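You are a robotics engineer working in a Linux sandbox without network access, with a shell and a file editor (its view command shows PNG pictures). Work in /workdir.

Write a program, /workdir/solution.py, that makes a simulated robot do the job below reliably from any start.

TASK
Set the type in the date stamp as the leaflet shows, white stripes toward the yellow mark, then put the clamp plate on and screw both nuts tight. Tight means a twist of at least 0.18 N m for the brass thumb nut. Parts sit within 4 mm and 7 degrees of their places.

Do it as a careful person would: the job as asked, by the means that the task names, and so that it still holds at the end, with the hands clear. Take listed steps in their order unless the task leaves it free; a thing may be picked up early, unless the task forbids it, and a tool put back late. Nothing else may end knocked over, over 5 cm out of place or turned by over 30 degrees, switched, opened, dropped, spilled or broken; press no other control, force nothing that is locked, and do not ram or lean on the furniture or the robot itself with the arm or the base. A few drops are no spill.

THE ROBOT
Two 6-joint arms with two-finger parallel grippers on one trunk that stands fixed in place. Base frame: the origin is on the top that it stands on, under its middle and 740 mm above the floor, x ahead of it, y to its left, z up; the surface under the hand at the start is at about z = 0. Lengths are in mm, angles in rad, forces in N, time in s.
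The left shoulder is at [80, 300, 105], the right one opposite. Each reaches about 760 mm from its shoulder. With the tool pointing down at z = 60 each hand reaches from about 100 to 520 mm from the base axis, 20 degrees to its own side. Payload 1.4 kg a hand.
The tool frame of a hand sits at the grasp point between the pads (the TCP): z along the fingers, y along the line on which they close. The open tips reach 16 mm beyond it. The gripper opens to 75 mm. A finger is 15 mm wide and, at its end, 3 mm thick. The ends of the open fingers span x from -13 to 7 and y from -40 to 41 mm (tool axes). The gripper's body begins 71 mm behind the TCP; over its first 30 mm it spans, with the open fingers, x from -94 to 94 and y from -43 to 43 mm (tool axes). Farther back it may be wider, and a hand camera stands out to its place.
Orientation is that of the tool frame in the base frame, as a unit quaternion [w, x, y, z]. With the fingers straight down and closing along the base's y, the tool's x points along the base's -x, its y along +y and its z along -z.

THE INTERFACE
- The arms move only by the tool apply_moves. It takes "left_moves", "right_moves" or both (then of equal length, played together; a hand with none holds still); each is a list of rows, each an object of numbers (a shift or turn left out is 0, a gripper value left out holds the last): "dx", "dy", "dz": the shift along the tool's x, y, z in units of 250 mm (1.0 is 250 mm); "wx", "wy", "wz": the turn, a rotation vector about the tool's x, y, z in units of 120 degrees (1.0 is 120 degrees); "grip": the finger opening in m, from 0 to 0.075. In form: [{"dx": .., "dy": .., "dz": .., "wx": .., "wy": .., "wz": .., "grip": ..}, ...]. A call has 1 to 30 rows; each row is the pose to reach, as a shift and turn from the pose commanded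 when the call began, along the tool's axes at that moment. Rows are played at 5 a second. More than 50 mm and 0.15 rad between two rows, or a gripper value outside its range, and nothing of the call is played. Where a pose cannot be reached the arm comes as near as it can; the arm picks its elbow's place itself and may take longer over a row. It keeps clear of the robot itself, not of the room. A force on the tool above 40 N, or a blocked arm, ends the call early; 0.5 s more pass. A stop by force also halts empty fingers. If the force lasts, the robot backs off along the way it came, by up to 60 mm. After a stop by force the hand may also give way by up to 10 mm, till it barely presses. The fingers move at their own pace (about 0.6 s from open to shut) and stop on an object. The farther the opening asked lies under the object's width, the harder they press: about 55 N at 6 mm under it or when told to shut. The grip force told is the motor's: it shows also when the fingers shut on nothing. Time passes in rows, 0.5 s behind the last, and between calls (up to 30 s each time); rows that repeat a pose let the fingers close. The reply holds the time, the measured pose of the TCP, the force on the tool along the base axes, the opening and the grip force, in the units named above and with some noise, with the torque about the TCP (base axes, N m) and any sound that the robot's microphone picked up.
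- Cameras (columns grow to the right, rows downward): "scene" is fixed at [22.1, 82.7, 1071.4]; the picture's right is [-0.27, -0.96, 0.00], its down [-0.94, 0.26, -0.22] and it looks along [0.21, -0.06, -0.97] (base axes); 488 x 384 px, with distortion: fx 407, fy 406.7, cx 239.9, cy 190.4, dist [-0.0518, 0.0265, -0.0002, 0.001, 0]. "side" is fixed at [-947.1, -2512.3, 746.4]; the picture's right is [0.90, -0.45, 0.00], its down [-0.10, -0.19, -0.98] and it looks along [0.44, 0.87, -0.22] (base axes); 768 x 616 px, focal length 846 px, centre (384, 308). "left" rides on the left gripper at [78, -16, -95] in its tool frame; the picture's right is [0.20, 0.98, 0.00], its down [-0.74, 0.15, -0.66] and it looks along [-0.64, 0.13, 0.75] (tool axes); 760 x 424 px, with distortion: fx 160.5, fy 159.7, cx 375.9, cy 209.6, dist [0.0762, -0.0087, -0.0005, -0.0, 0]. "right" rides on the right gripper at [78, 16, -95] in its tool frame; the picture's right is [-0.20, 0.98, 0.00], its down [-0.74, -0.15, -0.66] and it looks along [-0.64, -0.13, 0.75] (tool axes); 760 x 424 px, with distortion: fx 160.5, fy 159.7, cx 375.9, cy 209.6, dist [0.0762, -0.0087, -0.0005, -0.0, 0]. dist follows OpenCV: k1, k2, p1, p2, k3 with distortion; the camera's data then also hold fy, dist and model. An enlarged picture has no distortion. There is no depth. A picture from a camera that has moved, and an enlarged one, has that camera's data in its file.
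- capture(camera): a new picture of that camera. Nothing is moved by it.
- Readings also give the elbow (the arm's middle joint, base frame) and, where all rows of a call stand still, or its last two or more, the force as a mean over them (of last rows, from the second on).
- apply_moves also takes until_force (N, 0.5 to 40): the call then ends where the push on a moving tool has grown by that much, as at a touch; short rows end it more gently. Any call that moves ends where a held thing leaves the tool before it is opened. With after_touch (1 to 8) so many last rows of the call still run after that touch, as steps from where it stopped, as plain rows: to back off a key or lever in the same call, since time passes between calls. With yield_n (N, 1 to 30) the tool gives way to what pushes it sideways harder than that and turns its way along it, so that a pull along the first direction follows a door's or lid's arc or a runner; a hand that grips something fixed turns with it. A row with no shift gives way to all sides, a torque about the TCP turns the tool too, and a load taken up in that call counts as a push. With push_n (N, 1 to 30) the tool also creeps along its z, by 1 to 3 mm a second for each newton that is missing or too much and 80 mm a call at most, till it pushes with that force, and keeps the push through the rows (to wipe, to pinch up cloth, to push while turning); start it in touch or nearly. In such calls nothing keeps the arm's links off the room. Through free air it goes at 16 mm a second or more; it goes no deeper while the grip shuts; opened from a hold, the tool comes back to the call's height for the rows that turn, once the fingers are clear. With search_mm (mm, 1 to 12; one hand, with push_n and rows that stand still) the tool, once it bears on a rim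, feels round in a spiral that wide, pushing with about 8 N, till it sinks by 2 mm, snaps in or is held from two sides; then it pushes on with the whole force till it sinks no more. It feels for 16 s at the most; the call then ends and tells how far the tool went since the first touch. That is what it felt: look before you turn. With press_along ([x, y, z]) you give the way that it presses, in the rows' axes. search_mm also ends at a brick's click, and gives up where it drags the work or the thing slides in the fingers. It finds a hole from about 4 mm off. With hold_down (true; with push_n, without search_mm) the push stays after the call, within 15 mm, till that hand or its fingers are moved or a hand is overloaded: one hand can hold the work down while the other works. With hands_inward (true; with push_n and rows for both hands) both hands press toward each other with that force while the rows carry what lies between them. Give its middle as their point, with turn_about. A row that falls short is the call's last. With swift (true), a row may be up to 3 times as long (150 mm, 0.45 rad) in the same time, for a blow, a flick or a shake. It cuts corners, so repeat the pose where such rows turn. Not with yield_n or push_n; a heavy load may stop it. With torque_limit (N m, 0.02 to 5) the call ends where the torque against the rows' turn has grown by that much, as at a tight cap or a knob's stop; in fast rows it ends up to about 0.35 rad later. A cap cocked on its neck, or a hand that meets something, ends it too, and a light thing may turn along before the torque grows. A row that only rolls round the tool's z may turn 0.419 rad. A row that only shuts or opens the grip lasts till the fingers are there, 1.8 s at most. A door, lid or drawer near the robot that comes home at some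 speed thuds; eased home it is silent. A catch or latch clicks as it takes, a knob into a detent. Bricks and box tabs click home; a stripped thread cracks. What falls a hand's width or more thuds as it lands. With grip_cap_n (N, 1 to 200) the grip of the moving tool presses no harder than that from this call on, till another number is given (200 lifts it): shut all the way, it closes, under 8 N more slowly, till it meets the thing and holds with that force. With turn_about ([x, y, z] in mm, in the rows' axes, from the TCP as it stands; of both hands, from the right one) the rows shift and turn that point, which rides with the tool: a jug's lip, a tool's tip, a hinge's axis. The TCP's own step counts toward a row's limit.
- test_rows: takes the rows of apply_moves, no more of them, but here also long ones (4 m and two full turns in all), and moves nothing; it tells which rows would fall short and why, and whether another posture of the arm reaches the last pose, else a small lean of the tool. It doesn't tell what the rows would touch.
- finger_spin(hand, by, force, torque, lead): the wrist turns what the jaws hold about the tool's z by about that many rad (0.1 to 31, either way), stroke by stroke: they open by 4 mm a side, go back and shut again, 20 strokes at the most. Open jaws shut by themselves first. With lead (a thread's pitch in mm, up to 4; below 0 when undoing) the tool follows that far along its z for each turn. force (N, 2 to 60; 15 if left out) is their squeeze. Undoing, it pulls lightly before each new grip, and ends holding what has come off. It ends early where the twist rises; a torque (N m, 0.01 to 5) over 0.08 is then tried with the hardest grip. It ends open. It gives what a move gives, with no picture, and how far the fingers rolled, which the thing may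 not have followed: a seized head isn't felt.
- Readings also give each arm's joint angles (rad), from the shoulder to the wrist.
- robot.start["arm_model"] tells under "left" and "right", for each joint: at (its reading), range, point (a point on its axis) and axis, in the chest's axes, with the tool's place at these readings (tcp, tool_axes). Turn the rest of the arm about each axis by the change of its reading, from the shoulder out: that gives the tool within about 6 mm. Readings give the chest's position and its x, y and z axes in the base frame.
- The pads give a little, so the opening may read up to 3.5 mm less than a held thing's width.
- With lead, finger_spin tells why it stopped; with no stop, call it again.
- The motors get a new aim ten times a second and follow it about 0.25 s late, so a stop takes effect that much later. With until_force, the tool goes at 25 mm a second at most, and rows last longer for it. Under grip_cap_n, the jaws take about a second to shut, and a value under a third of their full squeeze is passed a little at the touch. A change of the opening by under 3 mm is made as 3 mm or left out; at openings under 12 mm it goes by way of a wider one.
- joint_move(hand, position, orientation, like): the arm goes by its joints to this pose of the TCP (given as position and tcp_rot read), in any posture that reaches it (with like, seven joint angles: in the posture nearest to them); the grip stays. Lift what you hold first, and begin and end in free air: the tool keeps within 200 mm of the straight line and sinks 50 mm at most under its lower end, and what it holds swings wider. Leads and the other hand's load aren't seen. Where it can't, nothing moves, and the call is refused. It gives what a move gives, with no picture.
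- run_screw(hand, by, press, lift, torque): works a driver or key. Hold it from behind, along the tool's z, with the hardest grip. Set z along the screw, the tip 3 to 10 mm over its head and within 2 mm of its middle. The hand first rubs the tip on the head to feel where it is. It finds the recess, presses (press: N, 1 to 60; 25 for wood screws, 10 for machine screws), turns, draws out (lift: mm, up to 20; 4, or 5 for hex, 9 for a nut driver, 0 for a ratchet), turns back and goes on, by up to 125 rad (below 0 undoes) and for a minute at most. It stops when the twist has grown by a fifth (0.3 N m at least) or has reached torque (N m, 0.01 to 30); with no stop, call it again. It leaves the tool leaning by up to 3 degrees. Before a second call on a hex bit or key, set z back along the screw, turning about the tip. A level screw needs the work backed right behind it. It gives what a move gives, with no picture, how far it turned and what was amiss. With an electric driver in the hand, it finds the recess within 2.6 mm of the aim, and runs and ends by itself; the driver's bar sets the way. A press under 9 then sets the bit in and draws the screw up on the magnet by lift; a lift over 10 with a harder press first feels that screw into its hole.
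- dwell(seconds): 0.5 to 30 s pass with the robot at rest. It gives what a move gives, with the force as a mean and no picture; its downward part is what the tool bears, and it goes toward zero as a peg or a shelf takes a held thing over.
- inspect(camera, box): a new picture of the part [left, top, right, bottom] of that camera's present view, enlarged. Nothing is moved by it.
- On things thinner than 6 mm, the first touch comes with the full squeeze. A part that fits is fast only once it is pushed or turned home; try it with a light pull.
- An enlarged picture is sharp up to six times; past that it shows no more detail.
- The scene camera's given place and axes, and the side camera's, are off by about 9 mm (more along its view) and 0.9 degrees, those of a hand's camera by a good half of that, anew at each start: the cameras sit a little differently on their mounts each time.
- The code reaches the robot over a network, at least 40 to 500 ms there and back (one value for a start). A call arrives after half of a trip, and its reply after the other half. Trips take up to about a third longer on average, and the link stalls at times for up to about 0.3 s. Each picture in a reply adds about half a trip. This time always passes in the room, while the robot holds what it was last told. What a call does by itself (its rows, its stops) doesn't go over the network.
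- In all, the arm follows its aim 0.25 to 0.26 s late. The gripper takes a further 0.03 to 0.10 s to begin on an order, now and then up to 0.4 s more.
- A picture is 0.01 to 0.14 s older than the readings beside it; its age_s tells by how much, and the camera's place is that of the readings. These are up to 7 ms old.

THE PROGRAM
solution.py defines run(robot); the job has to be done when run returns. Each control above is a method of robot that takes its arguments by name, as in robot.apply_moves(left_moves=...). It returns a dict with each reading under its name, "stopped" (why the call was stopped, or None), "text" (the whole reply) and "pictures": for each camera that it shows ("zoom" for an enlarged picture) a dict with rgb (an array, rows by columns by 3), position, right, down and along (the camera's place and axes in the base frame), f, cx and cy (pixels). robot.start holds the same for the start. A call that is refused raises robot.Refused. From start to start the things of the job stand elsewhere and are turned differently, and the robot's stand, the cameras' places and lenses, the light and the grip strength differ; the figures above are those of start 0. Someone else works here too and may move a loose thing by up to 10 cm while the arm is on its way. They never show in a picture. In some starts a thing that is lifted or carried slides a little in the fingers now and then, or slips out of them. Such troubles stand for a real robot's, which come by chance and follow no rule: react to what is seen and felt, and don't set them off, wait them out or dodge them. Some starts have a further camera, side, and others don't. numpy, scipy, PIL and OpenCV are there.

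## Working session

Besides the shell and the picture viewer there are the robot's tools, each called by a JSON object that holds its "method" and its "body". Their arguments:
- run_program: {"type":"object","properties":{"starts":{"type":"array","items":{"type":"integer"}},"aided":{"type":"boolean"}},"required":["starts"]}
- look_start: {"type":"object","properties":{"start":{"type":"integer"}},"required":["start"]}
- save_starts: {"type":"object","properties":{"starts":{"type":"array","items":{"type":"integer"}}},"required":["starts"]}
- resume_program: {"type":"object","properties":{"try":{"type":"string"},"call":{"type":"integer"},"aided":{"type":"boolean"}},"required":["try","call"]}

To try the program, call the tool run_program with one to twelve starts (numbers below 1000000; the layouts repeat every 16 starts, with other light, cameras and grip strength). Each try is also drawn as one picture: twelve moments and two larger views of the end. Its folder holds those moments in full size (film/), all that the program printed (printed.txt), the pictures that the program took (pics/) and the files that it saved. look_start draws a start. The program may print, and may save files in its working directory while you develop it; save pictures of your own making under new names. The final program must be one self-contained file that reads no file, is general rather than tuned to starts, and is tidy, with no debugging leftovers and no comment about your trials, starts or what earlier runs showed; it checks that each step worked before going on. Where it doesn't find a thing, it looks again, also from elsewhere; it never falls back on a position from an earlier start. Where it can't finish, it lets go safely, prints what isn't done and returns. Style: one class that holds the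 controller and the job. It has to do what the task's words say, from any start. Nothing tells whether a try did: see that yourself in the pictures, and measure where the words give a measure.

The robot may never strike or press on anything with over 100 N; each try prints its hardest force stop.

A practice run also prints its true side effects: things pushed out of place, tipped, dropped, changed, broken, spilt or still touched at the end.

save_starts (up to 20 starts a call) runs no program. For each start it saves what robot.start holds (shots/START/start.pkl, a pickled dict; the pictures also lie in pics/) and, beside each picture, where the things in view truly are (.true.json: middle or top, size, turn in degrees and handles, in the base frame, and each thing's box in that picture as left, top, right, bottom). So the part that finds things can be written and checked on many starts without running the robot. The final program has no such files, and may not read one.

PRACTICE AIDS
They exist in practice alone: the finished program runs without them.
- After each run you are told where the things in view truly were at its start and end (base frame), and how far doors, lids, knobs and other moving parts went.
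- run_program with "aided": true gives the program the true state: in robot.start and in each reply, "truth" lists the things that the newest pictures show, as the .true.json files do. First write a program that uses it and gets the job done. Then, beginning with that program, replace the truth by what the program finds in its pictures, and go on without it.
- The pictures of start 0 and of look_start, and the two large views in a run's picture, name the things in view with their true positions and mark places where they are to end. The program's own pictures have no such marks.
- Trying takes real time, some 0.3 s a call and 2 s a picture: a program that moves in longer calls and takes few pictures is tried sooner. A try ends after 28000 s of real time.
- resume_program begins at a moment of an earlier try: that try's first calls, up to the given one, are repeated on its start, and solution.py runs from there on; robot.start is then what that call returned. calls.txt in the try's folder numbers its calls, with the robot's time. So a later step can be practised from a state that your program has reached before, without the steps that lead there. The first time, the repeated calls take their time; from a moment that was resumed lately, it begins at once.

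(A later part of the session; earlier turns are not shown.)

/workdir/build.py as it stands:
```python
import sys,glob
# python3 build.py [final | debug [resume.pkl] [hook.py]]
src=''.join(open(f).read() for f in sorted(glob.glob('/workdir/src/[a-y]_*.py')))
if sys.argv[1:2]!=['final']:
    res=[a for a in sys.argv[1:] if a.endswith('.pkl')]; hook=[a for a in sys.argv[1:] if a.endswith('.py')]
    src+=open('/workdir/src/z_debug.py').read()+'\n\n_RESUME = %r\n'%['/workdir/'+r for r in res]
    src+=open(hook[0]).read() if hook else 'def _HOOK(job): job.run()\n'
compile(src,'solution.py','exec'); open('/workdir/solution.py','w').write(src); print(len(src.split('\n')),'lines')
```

```bash
cd /workdir; cat src/a_math.py
```

```text
"""Set the type in the date stamp, put the clamp plate on and screw both nuts tight.

One Kalman filter holds the poses of the parts together with the errors of the cameras and of the
joint readings; it is fed by fitting the parts' outlines to enlarged pictures.  A small planner
chooses hand and grasp, and sets a part down to take it anew where no single grasp will do.
Lengths are in mm, angles in rad, and poses are 4 x 4 matrices.
"""
import itertools
from types import SimpleNamespace as Record

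import cv2
import numpy as np
from numpy.linalg import inv, norm
from scipy.spatial import ConvexHull
from scipy.spatial.transform import Rotation

X, Y, Z = np.eye(3)
SAME = np.eye(4)


# ---------------------------------------------------------------------------------- geometry

def pose(shift=(0, 0, 0), turn=(0, 0, 0)):
    result = np.eye(4)
    result[:3, :3] = cv2.Rodrigues(np.array(turn, float))[0]
    result[:3, 3] = shift
    return result


def moved(frame, step):
    """The frame after a step (shift, rotation vector) along its own axes."""
    return frame @ pose(step[:3], step[3:])


def between(first, second):
    """The step that takes one frame to another."""
    change = inv(first) @ second
    return np.r_[change[:3, 3], Rotation.from_matrix(change[:3, :3]).as_rotvec()]


def adjoint(local):
    """The matrix that turns a small step of a frame into that of a frame riding on it."""
    result = np.kron(np.eye(2), local[:3, :3].T)
    result[:3, 3:] = local[:3, :3].T @ np.cross(local[:3, 3], np.eye(3))
    return result


def carry(frame, points):
    return np.asarray(points) @ np.swapaxes(frame[..., :3, :3], -1, -2) + frame[..., None, :3, 3]


def unit(vectors):
    return vectors / norm(vectors, axis=-1, keepdims=True)


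def spins(count):
    return np.array([pose(turn=2 * np.pi * k / count * Z) for k in range(count)])


def box(xs, ys, zs):
    return np.array(list(itertools.product(xs, ys, zs)), float)


def rectangle(xs, ys, z):
    return box(xs, ys, [z])[[0, 1, 3, 2]]


def ring(radius, height, count=24):
    return carry(spins(count), [[radius, 0, height]])[:, 0]


def apart(centres, radii, other_centres, other_radii):
    """The least distance between two groups of spheres, for one such pair or many."""
    distances = norm(centres[..., :, None, :] - other_centres[..., None, :, :], axis=-1)
    return (distances - radii[:, None] - other_radii).min((-1, -2))


def outside(obstacles, centres, radii):
    """How far groups of spheres stay out of solids that are given as (planes, margin)."""
    points = np.c_[centres.reshape(-1, 3), np.ones(centres.size // 3)].T.astype(np.float32)
    room = np.min([(planes.astype(np.float32) @ points).max(0) - margin
                   for planes, margin in obstacles], 0)
    return (room.reshape(centres.shape[:-1]) - radii).min(-1)


def solid(points):
    """The planes (outward normal, offset) that bound the convex hull of the points."""
    return np.unique(ConvexHull(points).equations.round(5), axis=0)


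def entry(planes, eye, points, margin=0.0):
    """Where rays from the eye enter a solid: 1 at the points, infinite where they miss it."""
    gap = margin - planes @ np.r_[eye, 1]
    rate = (points - eye) @ planes[:, :3].T + 1e-9
    first = np.where(rate < 0, gap / rate, 0).max(-1)
    last = np.where(rate > 0, gap / rate, np.inf).min(-1)
    return np.where(first < last, first, np.inf)


# --------------------------------------------------------------------------------- the robot

UPPER_ARM, FOREARM, WRIST, HAND, OFFSET = 264.0, (245.0, 0.0, 60.0), 73.95, 166.3, 44.0
LINKS = [((0, 0, 0), Z), ((20, 0, 0), Y), ((0, 0, UPPER_ARM), Y), (FOREARM, Y),
         ((WRIST, 0, 0), Z), ((0, 0, 0), X)]
FLANGE = pose((HAND, 0, -OFFSET), np.pi / 2 * Y)
DOWN = pose(turn=np.pi * Y)
JOINT_ZERO = np.array([0, 0, np.pi / 2, 0, np.pi / 2, 0])
JOINT_SIGNS = {"left": (-1, 1, 1, 1, 1, -1), "right": (1, 1, 1, 1, -1, 1)}
# First guess of reading minus command for falling and for rising joints; refined as the arm moves.
JOINT_LAG = 1e-3 * np.array([[4, 13, 11, 9, 7, 6], [-4, -9, -9, -7, -6, -6]])
FOLDED, RAISED = np.array([[0, -0.35, 0.32, 1.25, 0, 0], [0, -0.35, -0.35, 1.3, 0, 0]])
# A finger's cross sections: z, least and greatest x, thickness.
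FINGER = [(16, -5.5, 5.1, 2.9), (13.6, -8.3, 5.15, 3.3), (-9, -25.7, 5.7, 7), (-50, -58, 10, 21),
          (-71, -90, 10, 21)]
# The mast between the arms leans back from its foot and bears a head.
MAST = [np.vstack([ring(50, 0, 12), ring(50, 55, 12), ring(36, 90, 12)]),
        np.vstack([ring(20, 90, 8), ring(20, 545, 8) - 180 * X]),
        np.vstack([ring(20, 545, 8) - 180 * X, box((-200, -80), (-40, 40), (625, 710))])]
BASE_PLATE = box((-37, 37), (-101, 101), (-105, -93))
# How far the robot keeps a hand from the spheres of an upper arm, from the elbow down to the foot.
GUARDS = np.array([0, 0, 0, 0, 8, 34, 20])
# Stretches of the list of spheres that cover an arm from its fingertips to its foot.
GRIPPER_PART, WRIST_PART, UPPER_PART = slice(-16), slice(-16, -13), slice(-7, None)
MOVING_PART, FIXED_PART = slice(-2), slice(-2, None)


def arm_frames(base, joints):
    """The frames of the six joints and of the tool, for one posture or many."""
    joints = np.asarray(joints)
    frames = [base]
    for k, (offset, axis) in enumerate(LINKS):
        angle = joints[..., k, None, None]
        cross = np.pad(np.cross(np.eye(3), axis), (0, 1))
        frames.append(frames[-1] @ (pose(offset) + np.sin(angle) * cross
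                                    + (1 - np.cos(angle)) * (cross @ cross)))
    return frames[1:] + [frames[-1] @ FLANGE]


def arm_joints(base, tool):
    """The elbow-up posture for one tool pose or many; NaN beyond the arm's length."""
    along, across = tool[..., :3, 2], tool[..., :3, 0]
    centre = tool[..., :3, 3] - HAND * along - OFFSET * across - base[:3, 3]
    swing = np.arctan2(centre[..., 1], centre[..., 0])
    ahead = np.stack([np.cos(swing), np.sin(swing), 0 * swing], -1)
    aside = np.cross(Z, ahead)
    bend = np.arcsin(np.clip((along * aside).sum(-1), -1, 1))
    pitch = np.arctan2(-along[..., 2], (along * ahead).sum(-1))
    out = norm(centre[..., :2], axis=-1) - LINKS[1][0][0] - WRIST * np.cos(pitch)
    up = centre[..., 2] + WRIST * np.sin(pitch)
    span = np.hypot(out, up)
    cosine = (UPPER_ARM ** 2 + span ** 2 - norm(FOREARM) ** 2) / (2 * UPPER_ARM * span)
    shoulder = np.arctan2(out, up) - np.arccos(np.where(abs(cosine) < 1, cosine, np.nan))
    forearm = np.arctan2(FOREARM[2], FOREARM[0]) - np.arctan2(
        up - UPPER_ARM * np.cos(shoulder), out - UPPER_ARM * np.sin(shoulder))
    below = -np.sin(pitch)[..., None] * ahead - np.cos(pitch)[..., None] * Z
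    roll = np.arctan2((across * np.cross(along, below)).sum(-1), (across * below).sum(-1))
    return np.stack([swing, shoulder, forearm - shoulder, pitch - forearm, bend, roll], -1)


def stretch(spheres, which):
    """Some of a group of spheres (centres, radii)."""
    return spheres[0][..., which, :], spheres[1][which]


def finger_points(sections, side, gap):
    return np.vstack([box((back, front), side * (gap / 2 + np.array([0, thick])), [z])
                      for z, back, front, thick in sections])


def hand_spheres(side, gap):
    """Spheres (x, y, z, radius) in the tool frame that cover fingers, gripper and camera."""
    finger = [(3.5, 14.5, 1.5), (-4.5, 14.5, 1.5), (3, 7, 2.7), (-4, 7, 2.7), (-11, 7, 2.7),
              (2, -4, 4), (-8, -4, 4), (-18, -4, 4), (1, -19, 7), (-13, -19, 7), (-27, -19, 7),
              (0, -38, 11), (-20, -38, 11), (-40, -38, 11), (-4, -58, 14), (-34, -58, 14),
              (-60, -60, 14), (-83, -62, 16)]
    spheres = [(x, s * (gap / 2 + 0.8 * r), z, r) for s in (-1, 1) for x, z, r in finger]
    spheres += [(x, y, -90, 23) for x in (-74, -44, -12) for y in (-24, 24)]
    spheres += [(-OFFSET, 0, -128, 40), (10, -8 * side, -132, 16), (45, -12 * side, -118, 16),
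                (80, -16 * side, -97, 20)]
    return np.array(spheres)


# --------------------------------------------------------------------------------- the parts

SLOT_FLOOR, HOLDER_TOP, STUD_TOP, STUD_X, SLOT_Y = 20.0, 30.0, 47.0, 104.0, 15.0
BLOCK_HEIGHT, PLATE_THICKNESS, NUT_HEIGHT = 33.0, 8.0, 14.0
# A nut takes the thread this high over the plate. The twist (N m) that it is given is twice the
# 0.18 asked, as the torque is reckoned from the motors.
THREAD_LENGTH, THREAD_PITCH, NUT_TWIST = 6.0, 1.0, 0.36
TURN_STEPS = 52    # strokes are planned in so many steps to the full turn
# The leaflet's steps: the red row away from the yellow mark, then the blue one, each from the
# left as seen from the mark.
ROWS = {"red": SLOT_Y, "blue": -SLOT_Y}
BLOCK_LENGTHS = {"year": 36, "month": 28, "day": 19, "word": 46}
# The short blocks go in first, while there is room beside them for the fingers.
SETTING_ORDER = ("day", "month", "year", "word")
SMALL_PART_COLOURS = ("red", "blue", "brass")
# For each kind of edge: the mix of red, green and blue that drops across it from inside to
# outside (None where any change counts), how large a drop is a clear one as a share of the
# picture's brightness, and how much the edge has to say on whether a fit is right.
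EDGE_KINDS = {"red": ((1, -1.15, 0), 0.15, 1), "blue": ((-1, 0, 1), 0.15, 1),
              "brass": ((0.5, 0.5, -1.25), 0.15, 0.15), "dark": ((-0.33, -0.33, -0.33), 0.25, 1),
              "hollow": ((-0.33, -0.33, -0.33), 0.07, 1), "rim": ((0.33, 0.33, 0.33), 0.1, 1),
              "steel": ((0.33, 0.33, 0.33), 0.15, 1), "face": (None, 0.12, 1),
              "bore": (None, 0.07, 2)}


def tints(rgb, level):
    """For each colour of the parts, where the pixels have it."""
    red, green, blue = np.moveaxis(np.log(rgb + 8), -1, 0)
    return {"red": (red - green > 0.45) & (green - blue < 0.45), "blue": blue - red > 0.25,
            "brass": (green - blue > 0.7) & (red - green < 0.7),
            "dark": rgb.mean(-1) < 0.65 * level}


def hull_edges(points, kind):
    """Edges of a convex body; each is in outline where just one of its faces is seen."""
    hull = ConvexHull(points)
    faces = hull.equations
    return [(*points[np.delete(hull.simplices[i], k)], faces[i], faces[j],
             faces[i, :3] + faces[j, :3], kind)
            for i, others in enumerate(hull.neighbors) for k, j in enumerate(others)
            if i < j and faces[i, :3] @ faces[j, :3] < 0.999]


def flat_edges(corners, kind, up=1):
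    """Edges of a polygon that lies in a top face, or in a bottom face."""
    face, never = up * np.r_[Z, -corners[0, 2]], np.array([0, 0, 0, -1])
    return [(a, b, face, never, (a + b) / 2 - corners.mean(0), kind)
            for a, b in zip(corners, np.roll(corners, 1, 0))]


def make_shape(colour, bodies, edges, spacing, rounding=0.0):
    """A union of convex bodies with points along its edges."""
    samples = []
    for a, b, *rest in edges:
        count = max(1, round(norm(b - a) / spacing))
        samples += [(a + (b - a) * (k + 0.5) / count, (b - a) / count, *rest) for k in range(count)]
    point, stride, face, other_face, outward, kind = map(np.array, zip(*samples))
    corners = np.vstack(bodies)
    low, high = corners.min(0) - rounding, corners.max(0) + rounding
    return Record(colour=colour, corners=corners, rounding=rounding, top=bodies[0][:, 2].max(),
                  centre=(low + high) / 2, radius=norm(high - low) / 2,
                  solids=[solid(body) - [0, 0, 0, rounding] for body in bodies],
                  bounds=solid(corners) - [0, 0, 0, rounding], point=point, stride=stride,
                  face=face, other_face=other_face, outward=outward, kind=kind,
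                  grasps=[], rests=[SAME], twins=SAME[None], mark=None, guesses=[SAME])


def make_grasps(closing, width, point, pinch, leans):
    """Grasps that put the tool's point `pinch` on `point`, leaning about the closing line."""
    return [Record(tool=pose(point, turn * Z) @ pose(turn=np.radians(lean) * Y) @ DOWN
                   @ pose(-np.array(pinch)), width=width)
            for turn in closing for lean in leans]


def block_shape(colour, length):
    inner = np.array([-1, 1]) * (length / 2 - 0.8)
    bodies = [box(inner, (-8.2, 8.2), (0.8, 9.2)),
              box(inner, (-6.2, 6.2), (0.8, BLOCK_HEIGHT - 0.8))]
    edges = [edge for body in bodies for edge in hull_edges(body, colour)]
    shape = make_shape(colour, bodies, edges, 1.6, 0.8)
    leans, from_below = (0, -12, 12, 24, 34, 42, 48, -24, -42, 66, -66), (132, -132, 156, -156, 180)
    for lean in leans:    # the fingertips stay above the foot
        height = 23.5 + 4.5 * abs(np.sin(np.radians(lean)))
        shape.grasps += make_grasps((0, np.pi), 14, (0, 0, height), (-5, 0, 8), [lean])
    shape.grasps += make_grasps((0, np.pi), 18, (0, 0, 5), (-5, 0, 8), from_below)
    shape.grasps += make_grasps((np.pi / 2, -np.pi / 2), length, (0, 0, 17), (0, 0, 13),
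                                leans + from_below)
    for turn in (1.66 * X, -1.66 * X, np.pi / 2 * Y, -np.pi / 2 * Y, np.pi * X):    # tumbled
        points = carry(pose(turn=turn), shape.corners)
        shape.rests.append(pose((*-points.mean(0)[:2], 0.8 - points[:, 2].min()), turn))
    shape.mark = Record(y=7.1, half=0.3 * length, z=23, plain=14, height=4.5, mix=(0, 1, 0))
    return shape


def nut_shape():
    """A knurled wheel on a hub. The knurl mirrors what is round it; the flat faces show better."""
    wheel = np.vstack([ring(12.8, 4), ring(12.8, NUT_HEIGHT)])
    hub = np.vstack([ring(8, 0, 8), ring(8, 4, 8)])
    edges = (hull_edges(wheel, "brass") + flat_edges(ring(12.35, NUT_HEIGHT), "face")
             + flat_edges(ring(3.3, NUT_HEIGHT, 12), "bore")
             + flat_edges(ring(12.35, 4), "face", -1) + flat_edges(ring(7.8, 0), "bore", -1))
    shape = make_shape("brass", [wheel, hub], edges, 2)
    leans = (0, -12, 12, 18, 24, 34, 42, 48, -24, -42, 132, 140, -132, -140)
    shape.grasps = make_grasps([0], 26, (0, 0, 7), (0, 0, 12), leans)
    shape.rests += [pose(12.8 * Z, np.pi / 2 * Y) @ pose(-7 * Z), pose(NUT_HEIGHT * Z, np.pi * Y)]
    shape.twins = spins(24)
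    return shape


def plate_shape(seated=False):
    """A frame with two windows; once it is seated, the type fills them and only its rim shows."""
    spans = [((-122, -66), (-29, 29)), ((66, 122), (-29, 29)), ((-122, 122), (-29, -22.75)),
             ((-122, 122), (22.75, 29)), ((-122, 122), (-7.25, 7.25))]
    bodies = [box(*np.array([xs, ys, (0, PLATE_THICKNESS)]) + (1, -1)) for xs, ys in spans]
    edges = [edge for body in bodies for edge in hull_edges(body, "dark")]
    if seated:    # its long lower edges are lost in their mirror image on the holder
        edges = [(a, b, *rest) for a, b, *rest in hull_edges(np.vstack(bodies), "dark")
                 if max(a[2], b[2]) > 2 or a[0] == b[0]]
        edges += flat_edges(rectangle((-121, 121), (-28, 28), PLATE_THICKNESS - 1), "face")
    shape = make_shape("dark", bodies, edges, 3, 1.0)
    shape.grasps = make_grasps([0], 58, (0, 0, 1.5), (0, 0, 16), (0, -10, 10, 20, -20, 30))
    shape.twins = spins(2)
    return shape


def holder_shape():
    edges = flat_edges(rectangle((-122, 122), (-31, 31), HOLDER_TOP), "rim")
    for y in ROWS.values():
        edges += flat_edges(rectangle((-66, 66), (y - 9.8, y + 9.8), HOLDER_TOP), "hollow")
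    studs = [box((x - 3, x + 3), (-3, 3), (HOLDER_TOP, STUD_TOP)) for x in (-STUD_X, STUD_X)]
    shape = make_shape("grey", [box((-122, 122), (-31, 31), (0, HOLDER_TOP)), *studs], edges, 3)
    shape.grasps = make_grasps((0, np.pi), 62, (0, 0, 8), (-3, 0, 16), (0, -12, 12, 24))
    shape.mark = Record(y=31.3, half=52, z=12, plain=26, height=10, mix=(0, 1, -1))
    return shape


def stud_shape():
    """What shows of a stud above the clamp plate."""
    body = np.vstack([ring(3, HOLDER_TOP + PLATE_THICKNESS, 12), ring(3, STUD_TOP - 0.8, 12),
                      ring(2.2, STUD_TOP, 12)])
    shape = make_shape("steel", [body], hull_edges(body, "steel"), 0.5)
    shape.guesses += [pose(shift) for shift in ring(2.5, 0, 6)]
    return shape


def fingertip_shape(gap):
    bodies = [finger_points(FINGER[:3], side, gap) for side in (-1, 1)]
    edges = [e for b in bodies for e in hull_edges(b, "dark") if max(e[0][2], e[1][2]) > 0]
    return make_shape("dark", bodies, edges, 0.8)


def lattice(xs, ys, z, weights):
    """Template points for a search: x, y, z and the weights of greyness and of darkness."""
    return [(x, y, z, *weights) for x in xs for y in ys]


def slab_template(z, weights, bare):
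    """The holder or the plate; unless it is bare, only its ends count."""
    xs = np.linspace(-112, 112, 9) if bare else np.array([-114, -98, -82, 82, 98, 114])
    against = -0.9 * np.array(weights)
    return np.array(lattice(xs, (-24, 0, 24), z, weights) + lattice(xs, (-42, 42), z, against)
                    + lattice((-134, 134), np.linspace(-24, 24, 5), z, against))


def leaflet_template():
    """A pale sheet that slopes up from the table, with rows of dark pictures on it."""
    xs = np.linspace(-190, 190, 11)
    rows = [(xs, z, (0.5, -0.5)) for z in (18, 96, 140)]
    rows += [(xs, 208, (0.5, 0)), ((-70, -40, -10, 20, 85, 115, 145, 175), 60, (0, 1.6)),
             ((125, 155, 185), 178, (0, 1.2))]
    sheet = [point for row, z, weights in rows
             for point in lattice(row, [0.59 * z - 96], z, weights)]
    return np.array(sheet + lattice(xs, [-114], 0, (-1.4, 0))
                    + lattice((-232, 232), (-95, -70), 0, (-1.6, 0)))


LEAFLET = np.vstack([box((-210, 210), (-97, 97), [0]), box((-210, 210), (55, 70), [266])])
```

```bash
cd /workdir; python3 build.py; cp -r src snap/src_045; cat src/b_see.py | sed -n 1,350p
```

```text
2254 lines
class DateStampJob:
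    """The controller (estimating, seeing, moving, planning) and the job that is done with it."""

    def __init__(self, robot):
        self.robot = robot
        self.random = np.random.default_rng(0)
        self.covariance = np.zeros((0, 0))
        self.nodes = []
        self.lenses = robot.start["pictures"]
        place = self.given_pose(self.lenses["scene"])
        self.cameras = {"scene": self.add_node("scene camera", None, place, 12, 0.013)}
        self.arms = [self.add_arm("left", 1), self.add_arm("right", -1)]
        self.holder = self.add_part("holder", holder_shape(), [])
        lengths = np.array(list(BLOCK_LENGTHS.values()))
        middles = dict(zip(BLOCK_LENGTHS, lengths.cumsum() - (lengths + lengths.sum()) / 2))
        self.blocks = [
            self.add_part(f"{colour} {name} block", block_shape(colour, BLOCK_LENGTHS[name]),
                          [pose((middles[name], y, SLOT_FLOOR))])
            for colour, y in ROWS.items() for name in SETTING_ORDER]
        self.plate = self.add_part("clamp plate", plate_shape(), [pose(HOLDER_TOP * Z)])
        studs = [pose((x, 0, HOLDER_TOP + PLATE_THICKNESS)) for x in (-STUD_X, STUD_X)]
        self.nuts = [self.add_part(f"nut {k}", nut_shape(), studs) for k in (1, 2)]
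        for nut in self.nuts:
            vars(nut).update(tight=False, idle_twists=[], small_steps=0, unseen=0)
        self.parts = [self.holder, *self.blocks, self.plate, *self.nuts]
        # Fixed obstacles: bounding planes and the distance to keep from them.
        self.mast = [(solid(points), 16) for points in MAST]
        self.body = self.mast + [(solid(carry(arm.base, BASE_PLATE)), 3) for arm in self.arms]
        self.fixtures = {}
        self.leaflet = None
        self.table = None
        self.shift_due = True

    # ------------------------------------------------------------------------- estimating

    def add_state(self, deviations):
        known = len(self.covariance)
        self.covariance = np.pad(self.covariance, (0, len(deviations)))
        self.covariance[known:, known:] = np.diag(np.square(deviations))
        return slice(known, known + len(deviations))

    def add_node(self, name, parent, local, shift_error, turn_error):
        """A frame whose pose on its parent (a part, an arm, or None for the base) is estimated."""
        state = self.add_state(np.repeat([shift_error, turn_error], 3))
        node = Record(name=name, parent=parent, local=local, state=state)
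        self.nodes.append(node)
        return node

    def add_part(self, name, shape, places):
        """A part with its places on the holder; `facing` counts the looks that showed its mark."""
        part = self.add_node(name, None, SAME, 1, 1)
        vars(part).update(shape=shape, places=places, known=False, upset=False, facing=0,
                          failures=[])
        return part

    def add_arm(self, name, side):
        """An arm with the errors of its joint readings, and its camera."""
        ranges = np.delete(self.robot.start["arm_model"][name]["range"], 2, 0)
        lowest, highest = np.sort((ranges.T - JOINT_ZERO) * JOINT_SIGNS[name], 0)
        lowest[2] = -1.08    # the elbow stays bent
        arm = Record(name=name, side=side, base=pose((60, 300 * side, 105)), lowest=lowest,
                     highest=highest, offset=np.zeros(6), drift=np.zeros(6),
                     offsets=self.add_state([0.03] * 6), drifts=self.add_state([0.004] * 6),
                     lag=JOINT_LAG.copy(), rising=np.ones(6, int), astray=True, refusals=[],
                     held=None, width=0, doubts=0)
        self.read(arm, self.robot.start)
        arm.command = arm.reading
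        arm.pictured = (arm.reading, arm.rising)
        arm.mount = pose((77.8, -16.1 * side, -95.1))
        along = unit(np.array([-0.643, 0.1335 * side, 0.7543]))
        right = unit(np.cross(along, Z))
        arm.mount[:3, :3] = np.c_[right, np.cross(along, right), along]
        self.cameras[name] = self.add_node(name + " camera", arm, arm.mount, 4.5, 0.007)
        return arm

    def read(self, arm, reply):
        tool = pose(reply[arm.name + "_position"])
        tool[:3, :3] = Rotation.from_quat(np.roll(reply[arm.name + "_tcp_rot"], -1)).as_matrix()
        arm.reading = arm_joints(arm.base, tool)
        arm.gap, arm.angles = reply[arm.name + "_finger_gap"], reply[arm.name + "_joint angles"]
        arm.twist = reply[arm.name + "_moment"][2]

    @staticmethod
    def posture(arm):
        """The true joint angles as far as they are known."""
        return arm.reading + arm.offset + arm.drift

    def where(self, node):
        """The pose of a part, a camera or an arm's tool in the base frame."""
        if node is None:
            return SAME
        if hasattr(node, "reading"):
            return arm_frames(node.base, self.posture(node))[-1]
        return self.where(node.parent) @ node.local

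    def middle(self, part):
        return carry(self.where(part), [part.shape.centre])[0]

    def sensitivity(self, node):
        """How a node's pose changes with the filter's state."""
        result = np.zeros((6, len(self.covariance)))
        if hasattr(node, "reading"):
            *frames, tool = arm_frames(node.base, self.posture(node))
            columns = [adjoint(inv(frame) @ tool)[:, 3:] @ axis
                       for frame, (_, axis) in zip(frames, LINKS)]
            result[:, node.offsets] = result[:, node.drifts] = np.transpose(columns)
        elif node is not None:
            result = adjoint(node.local) @ self.sensitivity(node.parent)
            if node.state is not None:
                result[:, node.state] += np.eye(6)
        return result

    def expectation(self, part, camera):
        """A part's pose as seen from a camera, with its sensitivity and its covariance."""
        seen = inv(self.where(camera)) @ self.where(part)
        slope = self.sensitivity(part) - adjoint(seen) @ self.sensitivity(camera)
        return seen, slope, slope @ self.covariance @ slope.T

    def loosen(self, part, deviations, forget=False):
        """Add doubt to a part's pose: shifts and turns along and about its parent's axes."""
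        if forget:
            self.covariance[part.state] = 0
            self.covariance[:, part.state] = 0
        axes = np.kron(np.eye(2), part.local[:3, :3])
        self.covariance[part.state, part.state] += axes.T @ np.diag(np.square(deviations)) @ axes

    def attach(self, part, parent, place, deviations):
        """Note that a part now rides on `parent`, at about this pose in the base frame."""
        part.parent, part.local, part.known = parent, inv(self.where(parent)) @ place, True
        self.loosen(part, deviations, forget=True)

    def relabel(self, part, twin):
        """Describe a part by a frame in which it looks the same."""
        part.local = part.local @ twin
        self.covariance[part.state] = adjoint(twin) @ self.covariance[part.state]
        self.covariance[:, part.state] = self.covariance[:, part.state] @ adjoint(twin).T

    def absorb(self, part, camera, fit):
        """The iterated Kalman update with a fitted outline."""
        total = np.zeros(len(self.covariance))
        for _ in range(3):
            seen, slope, spread = self.expectation(part, camera)
            gain = self.covariance @ slope.T @ inv(np.eye(6) + fit.information @ spread)
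            innovation = between(seen, fit.seen) + slope @ total
            step = gain @ (fit.information @ innovation + fit.pull) - total
            total += step
            for node in self.nodes:
                node.local = moved(node.local, step[node.state])
            for arm in self.arms:
                arm.offset, arm.drift = arm.offset + step[arm.offsets], arm.drift + step[arm.drifts]
        self.covariance -= gain @ fit.information @ slope @ self.covariance
        self.covariance = (self.covariance + self.covariance.T) / 2

    def age(self, arm):
        """Sag and backlash change with the posture and with the way that each joint last went."""
        reading, rising = arm.pictured
        travel = norm(arm.reading - reading)
        kept = np.exp(-travel)
        arm.drift = kept * arm.drift
        self.covariance[arm.drifts] *= kept
        self.covariance[:, arm.drifts] *= kept
        self.covariance[arm.drifts, arm.drifts] += np.diag(
            0.004 ** 2 * (1 - kept ** 2 + (rising != arm.rising))
            + min(travel + 0.0005, 0.0015) ** 2)
        arm.pictured = (arm.reading, arm.rising)

    # ----------------------------------------------------------------------------- seeing

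    @staticmethod
    def given_pose(picture):
        result = pose(picture["position"])
        axes = np.c_[picture["right"], picture["down"], picture["along"]]
        result[:3, :3] = Rotation.from_matrix(axes).as_matrix()
        return result

    def lens_pixels(self, name, points):
        """Where points in a camera's frame lie in its plain, distorted picture."""
        lens = self.lenses[name]
        matrix = np.array([[lens["f"], 0, lens["cx"]],
                           [0, lens.get("fy", lens["f"]), lens["cy"]], Z])
        distortion = np.array(lens.get("dist", [0] * 5), float)
        slopes = np.clip(points[:, :2] / np.maximum(points[:, 2:], 1), -2, 2)
        rays = np.c_[slopes, np.ones(len(points))]
        return cv2.projectPoints(rays, np.zeros(3), np.zeros(3), matrix, distortion)[0][:, 0]

    def photo(self, name, points=None, border=0, corner=None):
        """An undistorted picture: of all in view, enlarged round some points, or of one corner."""
        camera = self.cameras[name]
        size = np.array(self.lenses[name]["rgb"].shape[1::-1])
        low, high = np.zeros(2), size
        if corner is not None:
            low = 0.44 * size * corner
            high = low + 0.56 * size
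        if points is not None:
            points = np.vstack([points + step for step in np.r_[np.eye(3), -np.eye(3)] * border])
            pixels = self.lens_pixels(name, carry(inv(self.where(camera)), points)).clip(0, size)
            half = size * np.clip((np.ptp(pixels, axis=0) / size).max(), 1 / 6, 1) / 2
            middle = np.clip((pixels.min(0) + pixels.max(0)) / 2, half, size - half)
            low, high = middle - half, middle + half
        reply = self.robot.inspect(camera=name, box=[int(v) for v in (*low, *high)])
        picture = reply["pictures"]["zoom"]
        arm = camera.parent
        if arm is not None:
            arm.reading = arm_joints(arm.base, self.given_pose(picture) @ inv(arm.mount))
            self.age(arm)
        rgb = cv2.GaussianBlur(picture["rgb"].astype(np.float32), (0, 0), 0.7)
        return Record(name=name, camera=camera, rgb=rgb, f=picture["f"],
                      level=np.percentile(rgb.mean(2), 65), size=np.array(rgb.shape[1::-1]),
                      centre=np.array([picture["cx"], picture["cy"]]))

    @staticmethod
    def pixels(view, points):
        return points[..., :2] / np.maximum(points[..., 2:], 1) * view.f + view.centre

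    @staticmethod
    def sample(image, pixels):
        grid = pixels.reshape(len(pixels), -1, 2).astype(np.float32)
        values = cv2.remap(image, grid, None, cv2.INTER_LINEAR, borderMode=cv2.BORDER_REPLICATE)
        return values.reshape(pixels.shape[:-1] + image.shape[2:])

    def ground(self, view, pixel, height):
        """The point at that height in the base frame which a pixel shows."""
        camera = self.where(view.camera)
        ray = camera[:3, :3] @ np.r_[(pixel - view.centre) / view.f, 1]
        return camera[:3, 3] + ray * (height - camera[2, 3]) / min(ray[2], -1e-3)

    def behind_robot(self, camera, points, margin=0):
        """Which points a camera can't see for the arms, its own fingers or the mast."""
        eye = self.where(camera)[:3, 3]
        rays, lengths = unit(points - eye), norm(points - eye, axis=1)
        hidden = np.zeros(len(points), bool)
        for planes, _ in self.mast:
            hidden |= entry(planes, eye, points, margin) < 1
        for arm in self.arms:
            centres, radii = self.spheres(arm, self.posture(arm), arm.gap)
            if camera.parent is arm:
                keep = (norm(centres - eye, axis=1) > radii + 55) & (radii > 20)
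                centres, radii = centres[keep], radii[keep]
                to_tool = inv(self.where(arm))
                for side, sections in itertools.product((-1, 1), (FINGER[:3], FINGER[2:])):
                    planes = solid(finger_points(sections, side, arm.gap))
                    hidden |= entry(planes @ to_tool, eye, points, 1.2) < 1
            along = rays @ (centres - eye).T
            near = ((centres - eye) ** 2).sum(1) - along ** 2 < (radii + margin) ** 2
            hidden |= (near & (along > 0) & (along < lengths[:, None])).any(1)
        return hidden

    def hidden(self, part, camera, points):
        """Which points are covered, or stand against something of the part's own colour."""
        if part.name == "fingertips":
            return np.zeros(len(points), bool)
        eye = self.where(camera)[:3, 3]
        hidden = self.behind_robot(camera, points)
        if "leaflet" in self.fixtures:
            hidden |= entry(self.fixtures["leaflet"][0], eye, points) < 1
        for other in self.parts:
            if other.known and other is not (self.holder if part.name == "stud" else part):
                to_other = inv(self.where(other))
                limit = np.inf if other.shape.colour == part.shape.colour else 1
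                margin = -2 if other is self.holder and part is self.plate else 0.8
                for planes in other.shape.solids:
                    hidden |= entry(planes @ to_other, eye, points, margin) < limit
        return hidden

    def outline(self, part, view, seen):
        """The points of a part's outline that a picture should show if it has this pose."""
        shape, eye = part.shape, inv(seen)[:, 3]
        keep = (shape.face @ eye > 0) != (shape.other_face @ eye > 0)
        point, kind = shape.point[keep], shape.kind[keep]
        across = np.cross(unit(point - eye[:3]), shape.stride[keep])
        out = unit(across) * np.sign((across * shape.outward[keep]).sum(1))[:, None]
        point = point + shape.rounding * out
        probe = point + 0.7 * out
        free = np.all([entry(planes, eye[:3], probe) == np.inf for planes in shape.solids], 0)
        in_camera = carry(seen, point)
        pixel = self.pixels(view, in_camera)
        keep = ((free | (kind != shape.colour)) & (in_camera[:, 2] > 15)
                & (pixel > 4).all(1) & (pixel < view.size - 5).all(1))
        scale = view.f / np.maximum(in_camera[:, 2], 1)
        weight = np.minimum(norm(across, axis=1) * scale / 4, 1) * [EDGE_KINDS[k][2] for k in kind]
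        whole = weight[free | (kind != shape.colour)].sum()
        probe = carry(self.where(view.camera) @ seen, probe[keep])
        keep[keep] = ~self.hidden(part, view.camera, probe)
        normal = (out @ seen[:3, :3].T)[keep, :2]
        scale = scale[keep] / norm(normal, axis=1)
        slope = np.c_[out, np.cross(point, out)][keep] * scale[:, None]
        if shape.colour == "brass":
            slope[:, 5] = 0
        return Record(pixel=pixel[keep], normal=unit(normal), slope=slope, scale=scale,
                      kind=kind[keep], weight=weight[keep], share=weight[keep].sum() / whole)

    def edge_scores(self, view, outline, reach):
        """Along each outline point's normal: how clear an edge is at each pixel, and just where."""
        steps = np.arange(-reach - 3, reach + 4)
        normal = outline.normal[:, None, None]
        grid = (outline.pixel[:, None, None] + normal * steps[:, None, None]
                + normal[..., ::-1] * [1, -1] * np.array([[-2], [0], [2]]))
        profile = self.sample(view.rgb, grid).mean(2)
        drop = profile[:, :-4] + profile[:, 1:-3] - profile[:, 3:-1] - profile[:, 4:]
        drop /= 2 * view.level
        inside = tints(profile[:, :-6], view.level)
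        strength = np.zeros(drop.shape[:2])
        allowed = np.ones((len(drop), 2 * reach + 1), bool)
        for kind, (mix, clear, _) in EDGE_KINDS.items():
            rows = outline.kind == kind
            strength[rows] = (drop[rows] @ mix if mix else norm(drop[rows], axis=2)) / clear
            if kind == "rim":
                strength[rows] = np.hypot(strength[rows], drop[rows] @ (-0.9, 0, 1.1) / 0.05)
            if kind in inside:
                allowed[rows] = inside[kind][rows]
        before, here, after = strength[:, :-2], strength[:, 1:-1], strength[:, 2:]
        peak = allowed & (here >= before) & (here > after) & (here > 0.35)
        exact = steps[3:-3] + 0.5 * (before - after) / np.minimum(before - 2 * here + after, -1e-9)
        return np.where(peak, here / (here + 0.7), 0).astype(np.float32), np.where(peak, exact, 0)

    def rough_fit(self, part, view, seen, spread):
        """Search the likely poses for the one whose outline meets most edges."""
        outline = self.outline(part, view, seen)
        if len(outline.pixel) < 12:
            return seen
        wander = np.sqrt(((outline.slope @ spread) * outline.slope).sum(1).mean())
        reach = int(np.clip(4 * wander + 4, 8, 110))
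        scores = self.edge_scores(view, outline, reach)[0]
        weight = 60 * outline.weight / outline.weight.sum()
        mean, cover, firmness = np.zeros(6), 1.5 * spread, inv(spread)
        for blur in np.geomspace(max(wander / 2.5, 1.5), 1.2, 8):
            table = np.minimum(cv2.GaussianBlur(scores, (0, 1), blur) * 2.5 * blur, 0.8)
            steps = mean + self.random.normal(size=(700, 6)) @ np.linalg.cholesky(cover).T
            columns = np.clip(np.rint(steps @ outline.slope.T).astype(int) + reach, 0, 2 * reach)
            merit = table[np.arange(len(table)), columns] @ weight
            merit -= (steps @ firmness * steps).sum(1) / 4
            best = steps[np.argsort(-merit)[:30]]
            mean, cover = best[:10].mean(0), 1.3 * np.cov(best.T) + 0.05 * cover
        return moved(seen, mean)

    def fit(self, part, view, expected, spread):
        """Fit a part's outline to a picture, near the pose expected; None if it doesn't show."""
        spread = spread + np.diag(np.repeat([0.3, 0.003], 3) ** 2)
        seen, firmness = self.rough_fit(part, view, expected, spread), inv(spread)
        for tolerance in (4, 2.5, 1.5, 1):
            outline = self.outline(part, view, seen)
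            if outline.weight.sum() < 8:
                return None
            scores, places = self.edge_scores(view, outline, 12)
            width = tolerance * np.hypot(0.7, 0.2 * outline.scale)
            best = (scores / (1 + (places / width[:, None] / 1.5) ** 4)).argmax(1)
            score, miss = (table[np.arange(len(best)), best] for table in (scores, places))
            trust = (score > 0) * outline.weight / (0.3 ** 2 + (0.15 * outline.scale) ** 2)
            trust *= min(1, 20 / outline.weight.sum())
            step = np.zeros(6)
```

{"method": "run_program", "body": {"starts": [128,135,137,131]}}

```text
start 128: the program ran to its end; ended at 823 s after 564 calls; force stops 0; side effects: none; picture: runs/045_start128/film.png
truly, at the start (base frame, mm): type holder middle [228.0, -118.0, 24.0], turned 6.0 degrees; red word block middle [346.0, 195.0, 17.0], turned -168.0 degrees; red day block middle [154.0, -296.0, 17.0], turned -116.0 degrees; red month block middle [467.0, 222.0, 17.0], turned -11.0 degrees; red year block middle [442.0, -394.0, 17.0], turned 132.0 degrees; blue word block middle [388.0, -358.0, 17.0], turned 81.0 degrees; blue day block middle [137.0, -32.0, 17.0], turned 34.0 degrees; blue month block middle [208.0, -363.0, 17.0], turned -119.0 degrees; blue year block middle [339.0, 28.0, 17.0], turned -135.0 degrees; clamp plate middle [427.0, -133.0, 4.0], turned -85.0 degrees; brass thumb nut middle [239.0, -22.0, 7.0], turned 37.0 degrees; brass thumb nut middle [299.0, -377.0, 7.0], turned 62.0 degrees; date stamp leaflet middle [603.0, -245.0, 133.0], turned -89.0 degrees
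truly, at the end (base frame, mm): type holder middle [228.0, -117.0, 24.0], turned 5.0 degrees; red word block middle [268.0, -99.0, 37.0], turned 5.0 degrees; red day block middle [235.0, -101.0, 37.0], turned 4.0 degrees; red month block middle [212.0, -103.0, 37.0], turned 4.0 degrees; red year block middle [180.0, -106.0, 37.0], turned 5.0 degrees; blue word block middle [270.0, -128.0, 37.0], turned 5.0 degrees; blue day block middle [237.0, -131.0, 37.0], turned 5.0 degrees; blue month block middle [214.0, -133.0, 37.0], turned 5.0 degrees; blue year block middle [182.0, -135.0, 37.0], turned 5.0 degrees; clamp plate middle [227.0, -117.0, 34.0], turned -175.0 degrees; brass thumb nut middle [124.0, -125.0, 45.0], turned 50.0 degrees; brass thumb nut middle [331.0, -108.0, 45.0], turned -73.0 degrees; date stamp leaflet middle [603.0, -245.0, 133.0], turned -89.0 degrees
The type is set and both nuts are tight.
sim 823 s, wall 1295 s, 564 calls

start 135: the program ran to its end; ended at 1106 s after 790 calls; force stops 0; side effects: none; picture: runs/045_start135/film.png
truly, at the start (base frame, mm): type holder middle [383.0, -32.0, 24.0], turned -178.0 degrees; red word block middle [651.0, -168.0, 17.0], turned 151.0 degrees; red day block middle [194.0, -153.0, 17.0], turned -83.0 degrees; red month block middle [497.0, 130.0, 17.0], turned 163.0 degrees; red year block middle [91.0, 24.0, 17.0], turned 91.0 degrees; blue word block middle [304.0, -192.0, 17.0], turned -168.0 degrees; blue day block middle [317.0, 137.0, 17.0], turned 40.0 degrees; blue month block middle [-11.0, -107.0, 17.0], turned -124.0 degrees; blue year block middle [634.0, 89.0, 17.0], turned -45.0 degrees; clamp plate middle [414.0, -128.0, 4.0], turned -179.0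 degrees; brass thumb nut middle [722.0, -10.0, 7.0], turned -40.0 degrees; brass thumb nut middle [206.0, -30.0, 7.0], turned 167.0 degrees; date stamp leaflet middle [382.0, -342.0, 133.0], turned -177.0 degrees
truly, at the end (base frame, mm): type holder middle [383.0, -32.0, 24.0], turned -177.0 degrees; red word block middle [343.0, -49.0, 37.0], turned -177.0 degrees; red day block middle [376.0, -47.0, 37.0], turned -177.0 degrees; red month block middle [400.0, -47.0, 37.0], turned -177.0 degrees; red year block middle [432.0, -45.0, 37.0], turned -177.0 degrees; blue word block middle [342.0, -20.0, 37.0], turned -177.0 degrees; blue day block middle [375.0, -18.0, 37.0], turned -177.0 degrees; blue month block middle [398.0, -17.0, 37.0], turned -177.0 degrees; blue year block middle [430.0, -15.0, 37.0], turned -177.0 degrees; clamp plate middle [384.0, -33.0, 34.0], turned -177.0 degrees; brass thumb nut middle [279.0, -37.0, 45.0], turned -43.0 degrees; brass thumb nut middle [487.0, -27.0, 45.0], turned 110.0 degrees; date stamp leaflet middle [382.0, -342.0, 133.0], turned -177.0 degrees
Trouble: the red year block isn't where it was.
Trouble: the left arm stopped short.
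Trouble: the left arm stopped short.
Trouble: the left arm stopped short.
The type is set and both nuts are tight.
sim 1106 s, wall 1669 s, 790 calls

start 137: the program ran to its end; ended at 855 s after 612 calls; force stops 0; side effects: none; picture: runs/045_start137/film.png
truly, at the start (base frame, mm): type holder middle [239.0, 195.0, 24.0], turned 171.0 degrees; red word block middle [407.0, 290.0, 17.0], turned 118.0 degrees; red day block middle [516.0, 106.0, 17.0], turned -95.0 degrees; red month block middle [579.0, 315.0, 17.0], turned 27.0 degrees; red year block middle [307.0, -41.0, 17.0], turned -63.0 degrees; blue word block middle [145.0, -122.0, 17.0], turned -23.0 degrees; blue day block middle [445.0, 327.0, 17.0], turned 71.0 degrees; blue month block middle [272.0, -83.0, 17.0], turned 94.0 degrees; blue year block middle [660.0, 355.0, 17.0], turned -71.0 degrees; clamp plate middle [412.0, 111.0, 4.0], turned -127.0 degrees; brass thumb nut middle [522.0, 226.0, 7.0], turned 13.0 degrees; brass thumb nut middle [152.0, 52.0, 7.0], turned 21.0 degrees; date stamp leaflet middle [551.0, -56.0, 133.0], turned -135.0 degrees
truly, at the end (base frame, mm): type holder middle [245.0, 174.0, 24.0], turned 170.0 degrees; red word block middle [203.0, 167.0, 37.0], turned 170.0 degrees; red day block middle [235.0, 161.0, 37.0], turned 170.0 degrees; red month block middle [258.0, 157.0, 37.0], turned 170.0 degrees; red year block middle [290.0, 151.0, 37.0], turned 170.0 degrees; blue word block middle [207.0, 197.0, 37.0], turned 170.0 degrees; blue day block middle [239.0, 191.0, 37.0], turned 169.0 degrees; blue month block middle [262.0, 186.0, 37.0], turned 170.0 degrees; blue year block middle [294.0, 181.0, 37.0], turned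 169.0 degrees; clamp plate middle [246.0, 175.0, 34.0], turned -10.0 degrees; brass thumb nut middle [143.0, 193.0, 45.0], turned 134.0 degrees; brass thumb nut middle [348.0, 156.0, 45.0], turned 101.0 degrees; date stamp leaflet middle [551.0, -56.0, 133.0], turned -135.0 degrees
Trouble: the left arm stopped short.
The type is set and both nuts are tight.
sim 855 s, wall 1356 s, 612 calls

start 131: the program ran to its end; ended at 1074 s after 642 calls; force stops 0; side effects: none; picture: runs/045_start131/film.png
truly, at the start (base frame, mm): type holder middle [297.0, 127.0, 24.0], turned 99.0 degrees; red word block middle [583.0, -64.0, 17.0], turned -137.0 degrees; red day block middle [127.0, 75.0, 17.0], turned -154.0 degrees; red month block middle [505.0, -55.0, 17.0], turned -148.0 degrees; red year block middle [486.0, -5.0, 17.0], turned 143.0 degrees; blue word block middle [468.0, 103.0, 17.0], turned 99.0 degrees; blue day block middle [331.0, -36.0, 17.0], turned 157.0 degrees; blue month block middle [33.0, 81.0, 17.0], turned 108.0 degrees; blue year block middle [676.0, 32.0, 17.0], turned 144.0 degrees; clamp plate middle [345.0, -118.0, 4.0], turned 175.0 degrees; brass thumb nut middle [524.0, -174.0, 7.0], turned -98.0 degrees; brass thumb nut middle [-7.0, -152.0, 7.0], turned -97.0 degrees; date stamp leaflet middle [374.0, -349.0, 133.0], turned -179.0 degrees
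truly, at the end (base frame, mm): type holder middle [297.0, 126.0, 24.0], turned 99.0 degrees; red word block middle [276.0, 164.0, 37.0], turned 99.0 degrees; red day block middle [281.0, 132.0, 37.0], turned 99.0 degrees; red month block middle [285.0, 109.0, 37.0], turned 99.0 degrees; red year block middle [290.0, 77.0, 37.0], turned 99.0 degrees; blue word block middle [305.0, 170.0, 37.0], turned 98.0 degrees; blue day block middle [310.0, 136.0, 37.0], turned 99.0 degrees; blue month block middle [314.0, 113.0, 37.0], turned 99.0 degrees; blue year block middle [319.0, 82.0, 37.0], turned 99.0 degrees; clamp plate middle [298.0, 126.0, 34.0], turned -82.0 degrees; brass thumb nut middle [313.0, 24.0, 45.0], turned -1.0 degrees; brass thumb nut middle [281.0, 229.0, 45.0], turned -36.0 degrees; date stamp leaflet middle [374.0, -349.0, 133.0], turned -179.0 degrees
Trouble: there is no room to take the nut 2.
The type is set and both nuts are tight.
sim 1074 s, wall 1502 s, 642 calls
```

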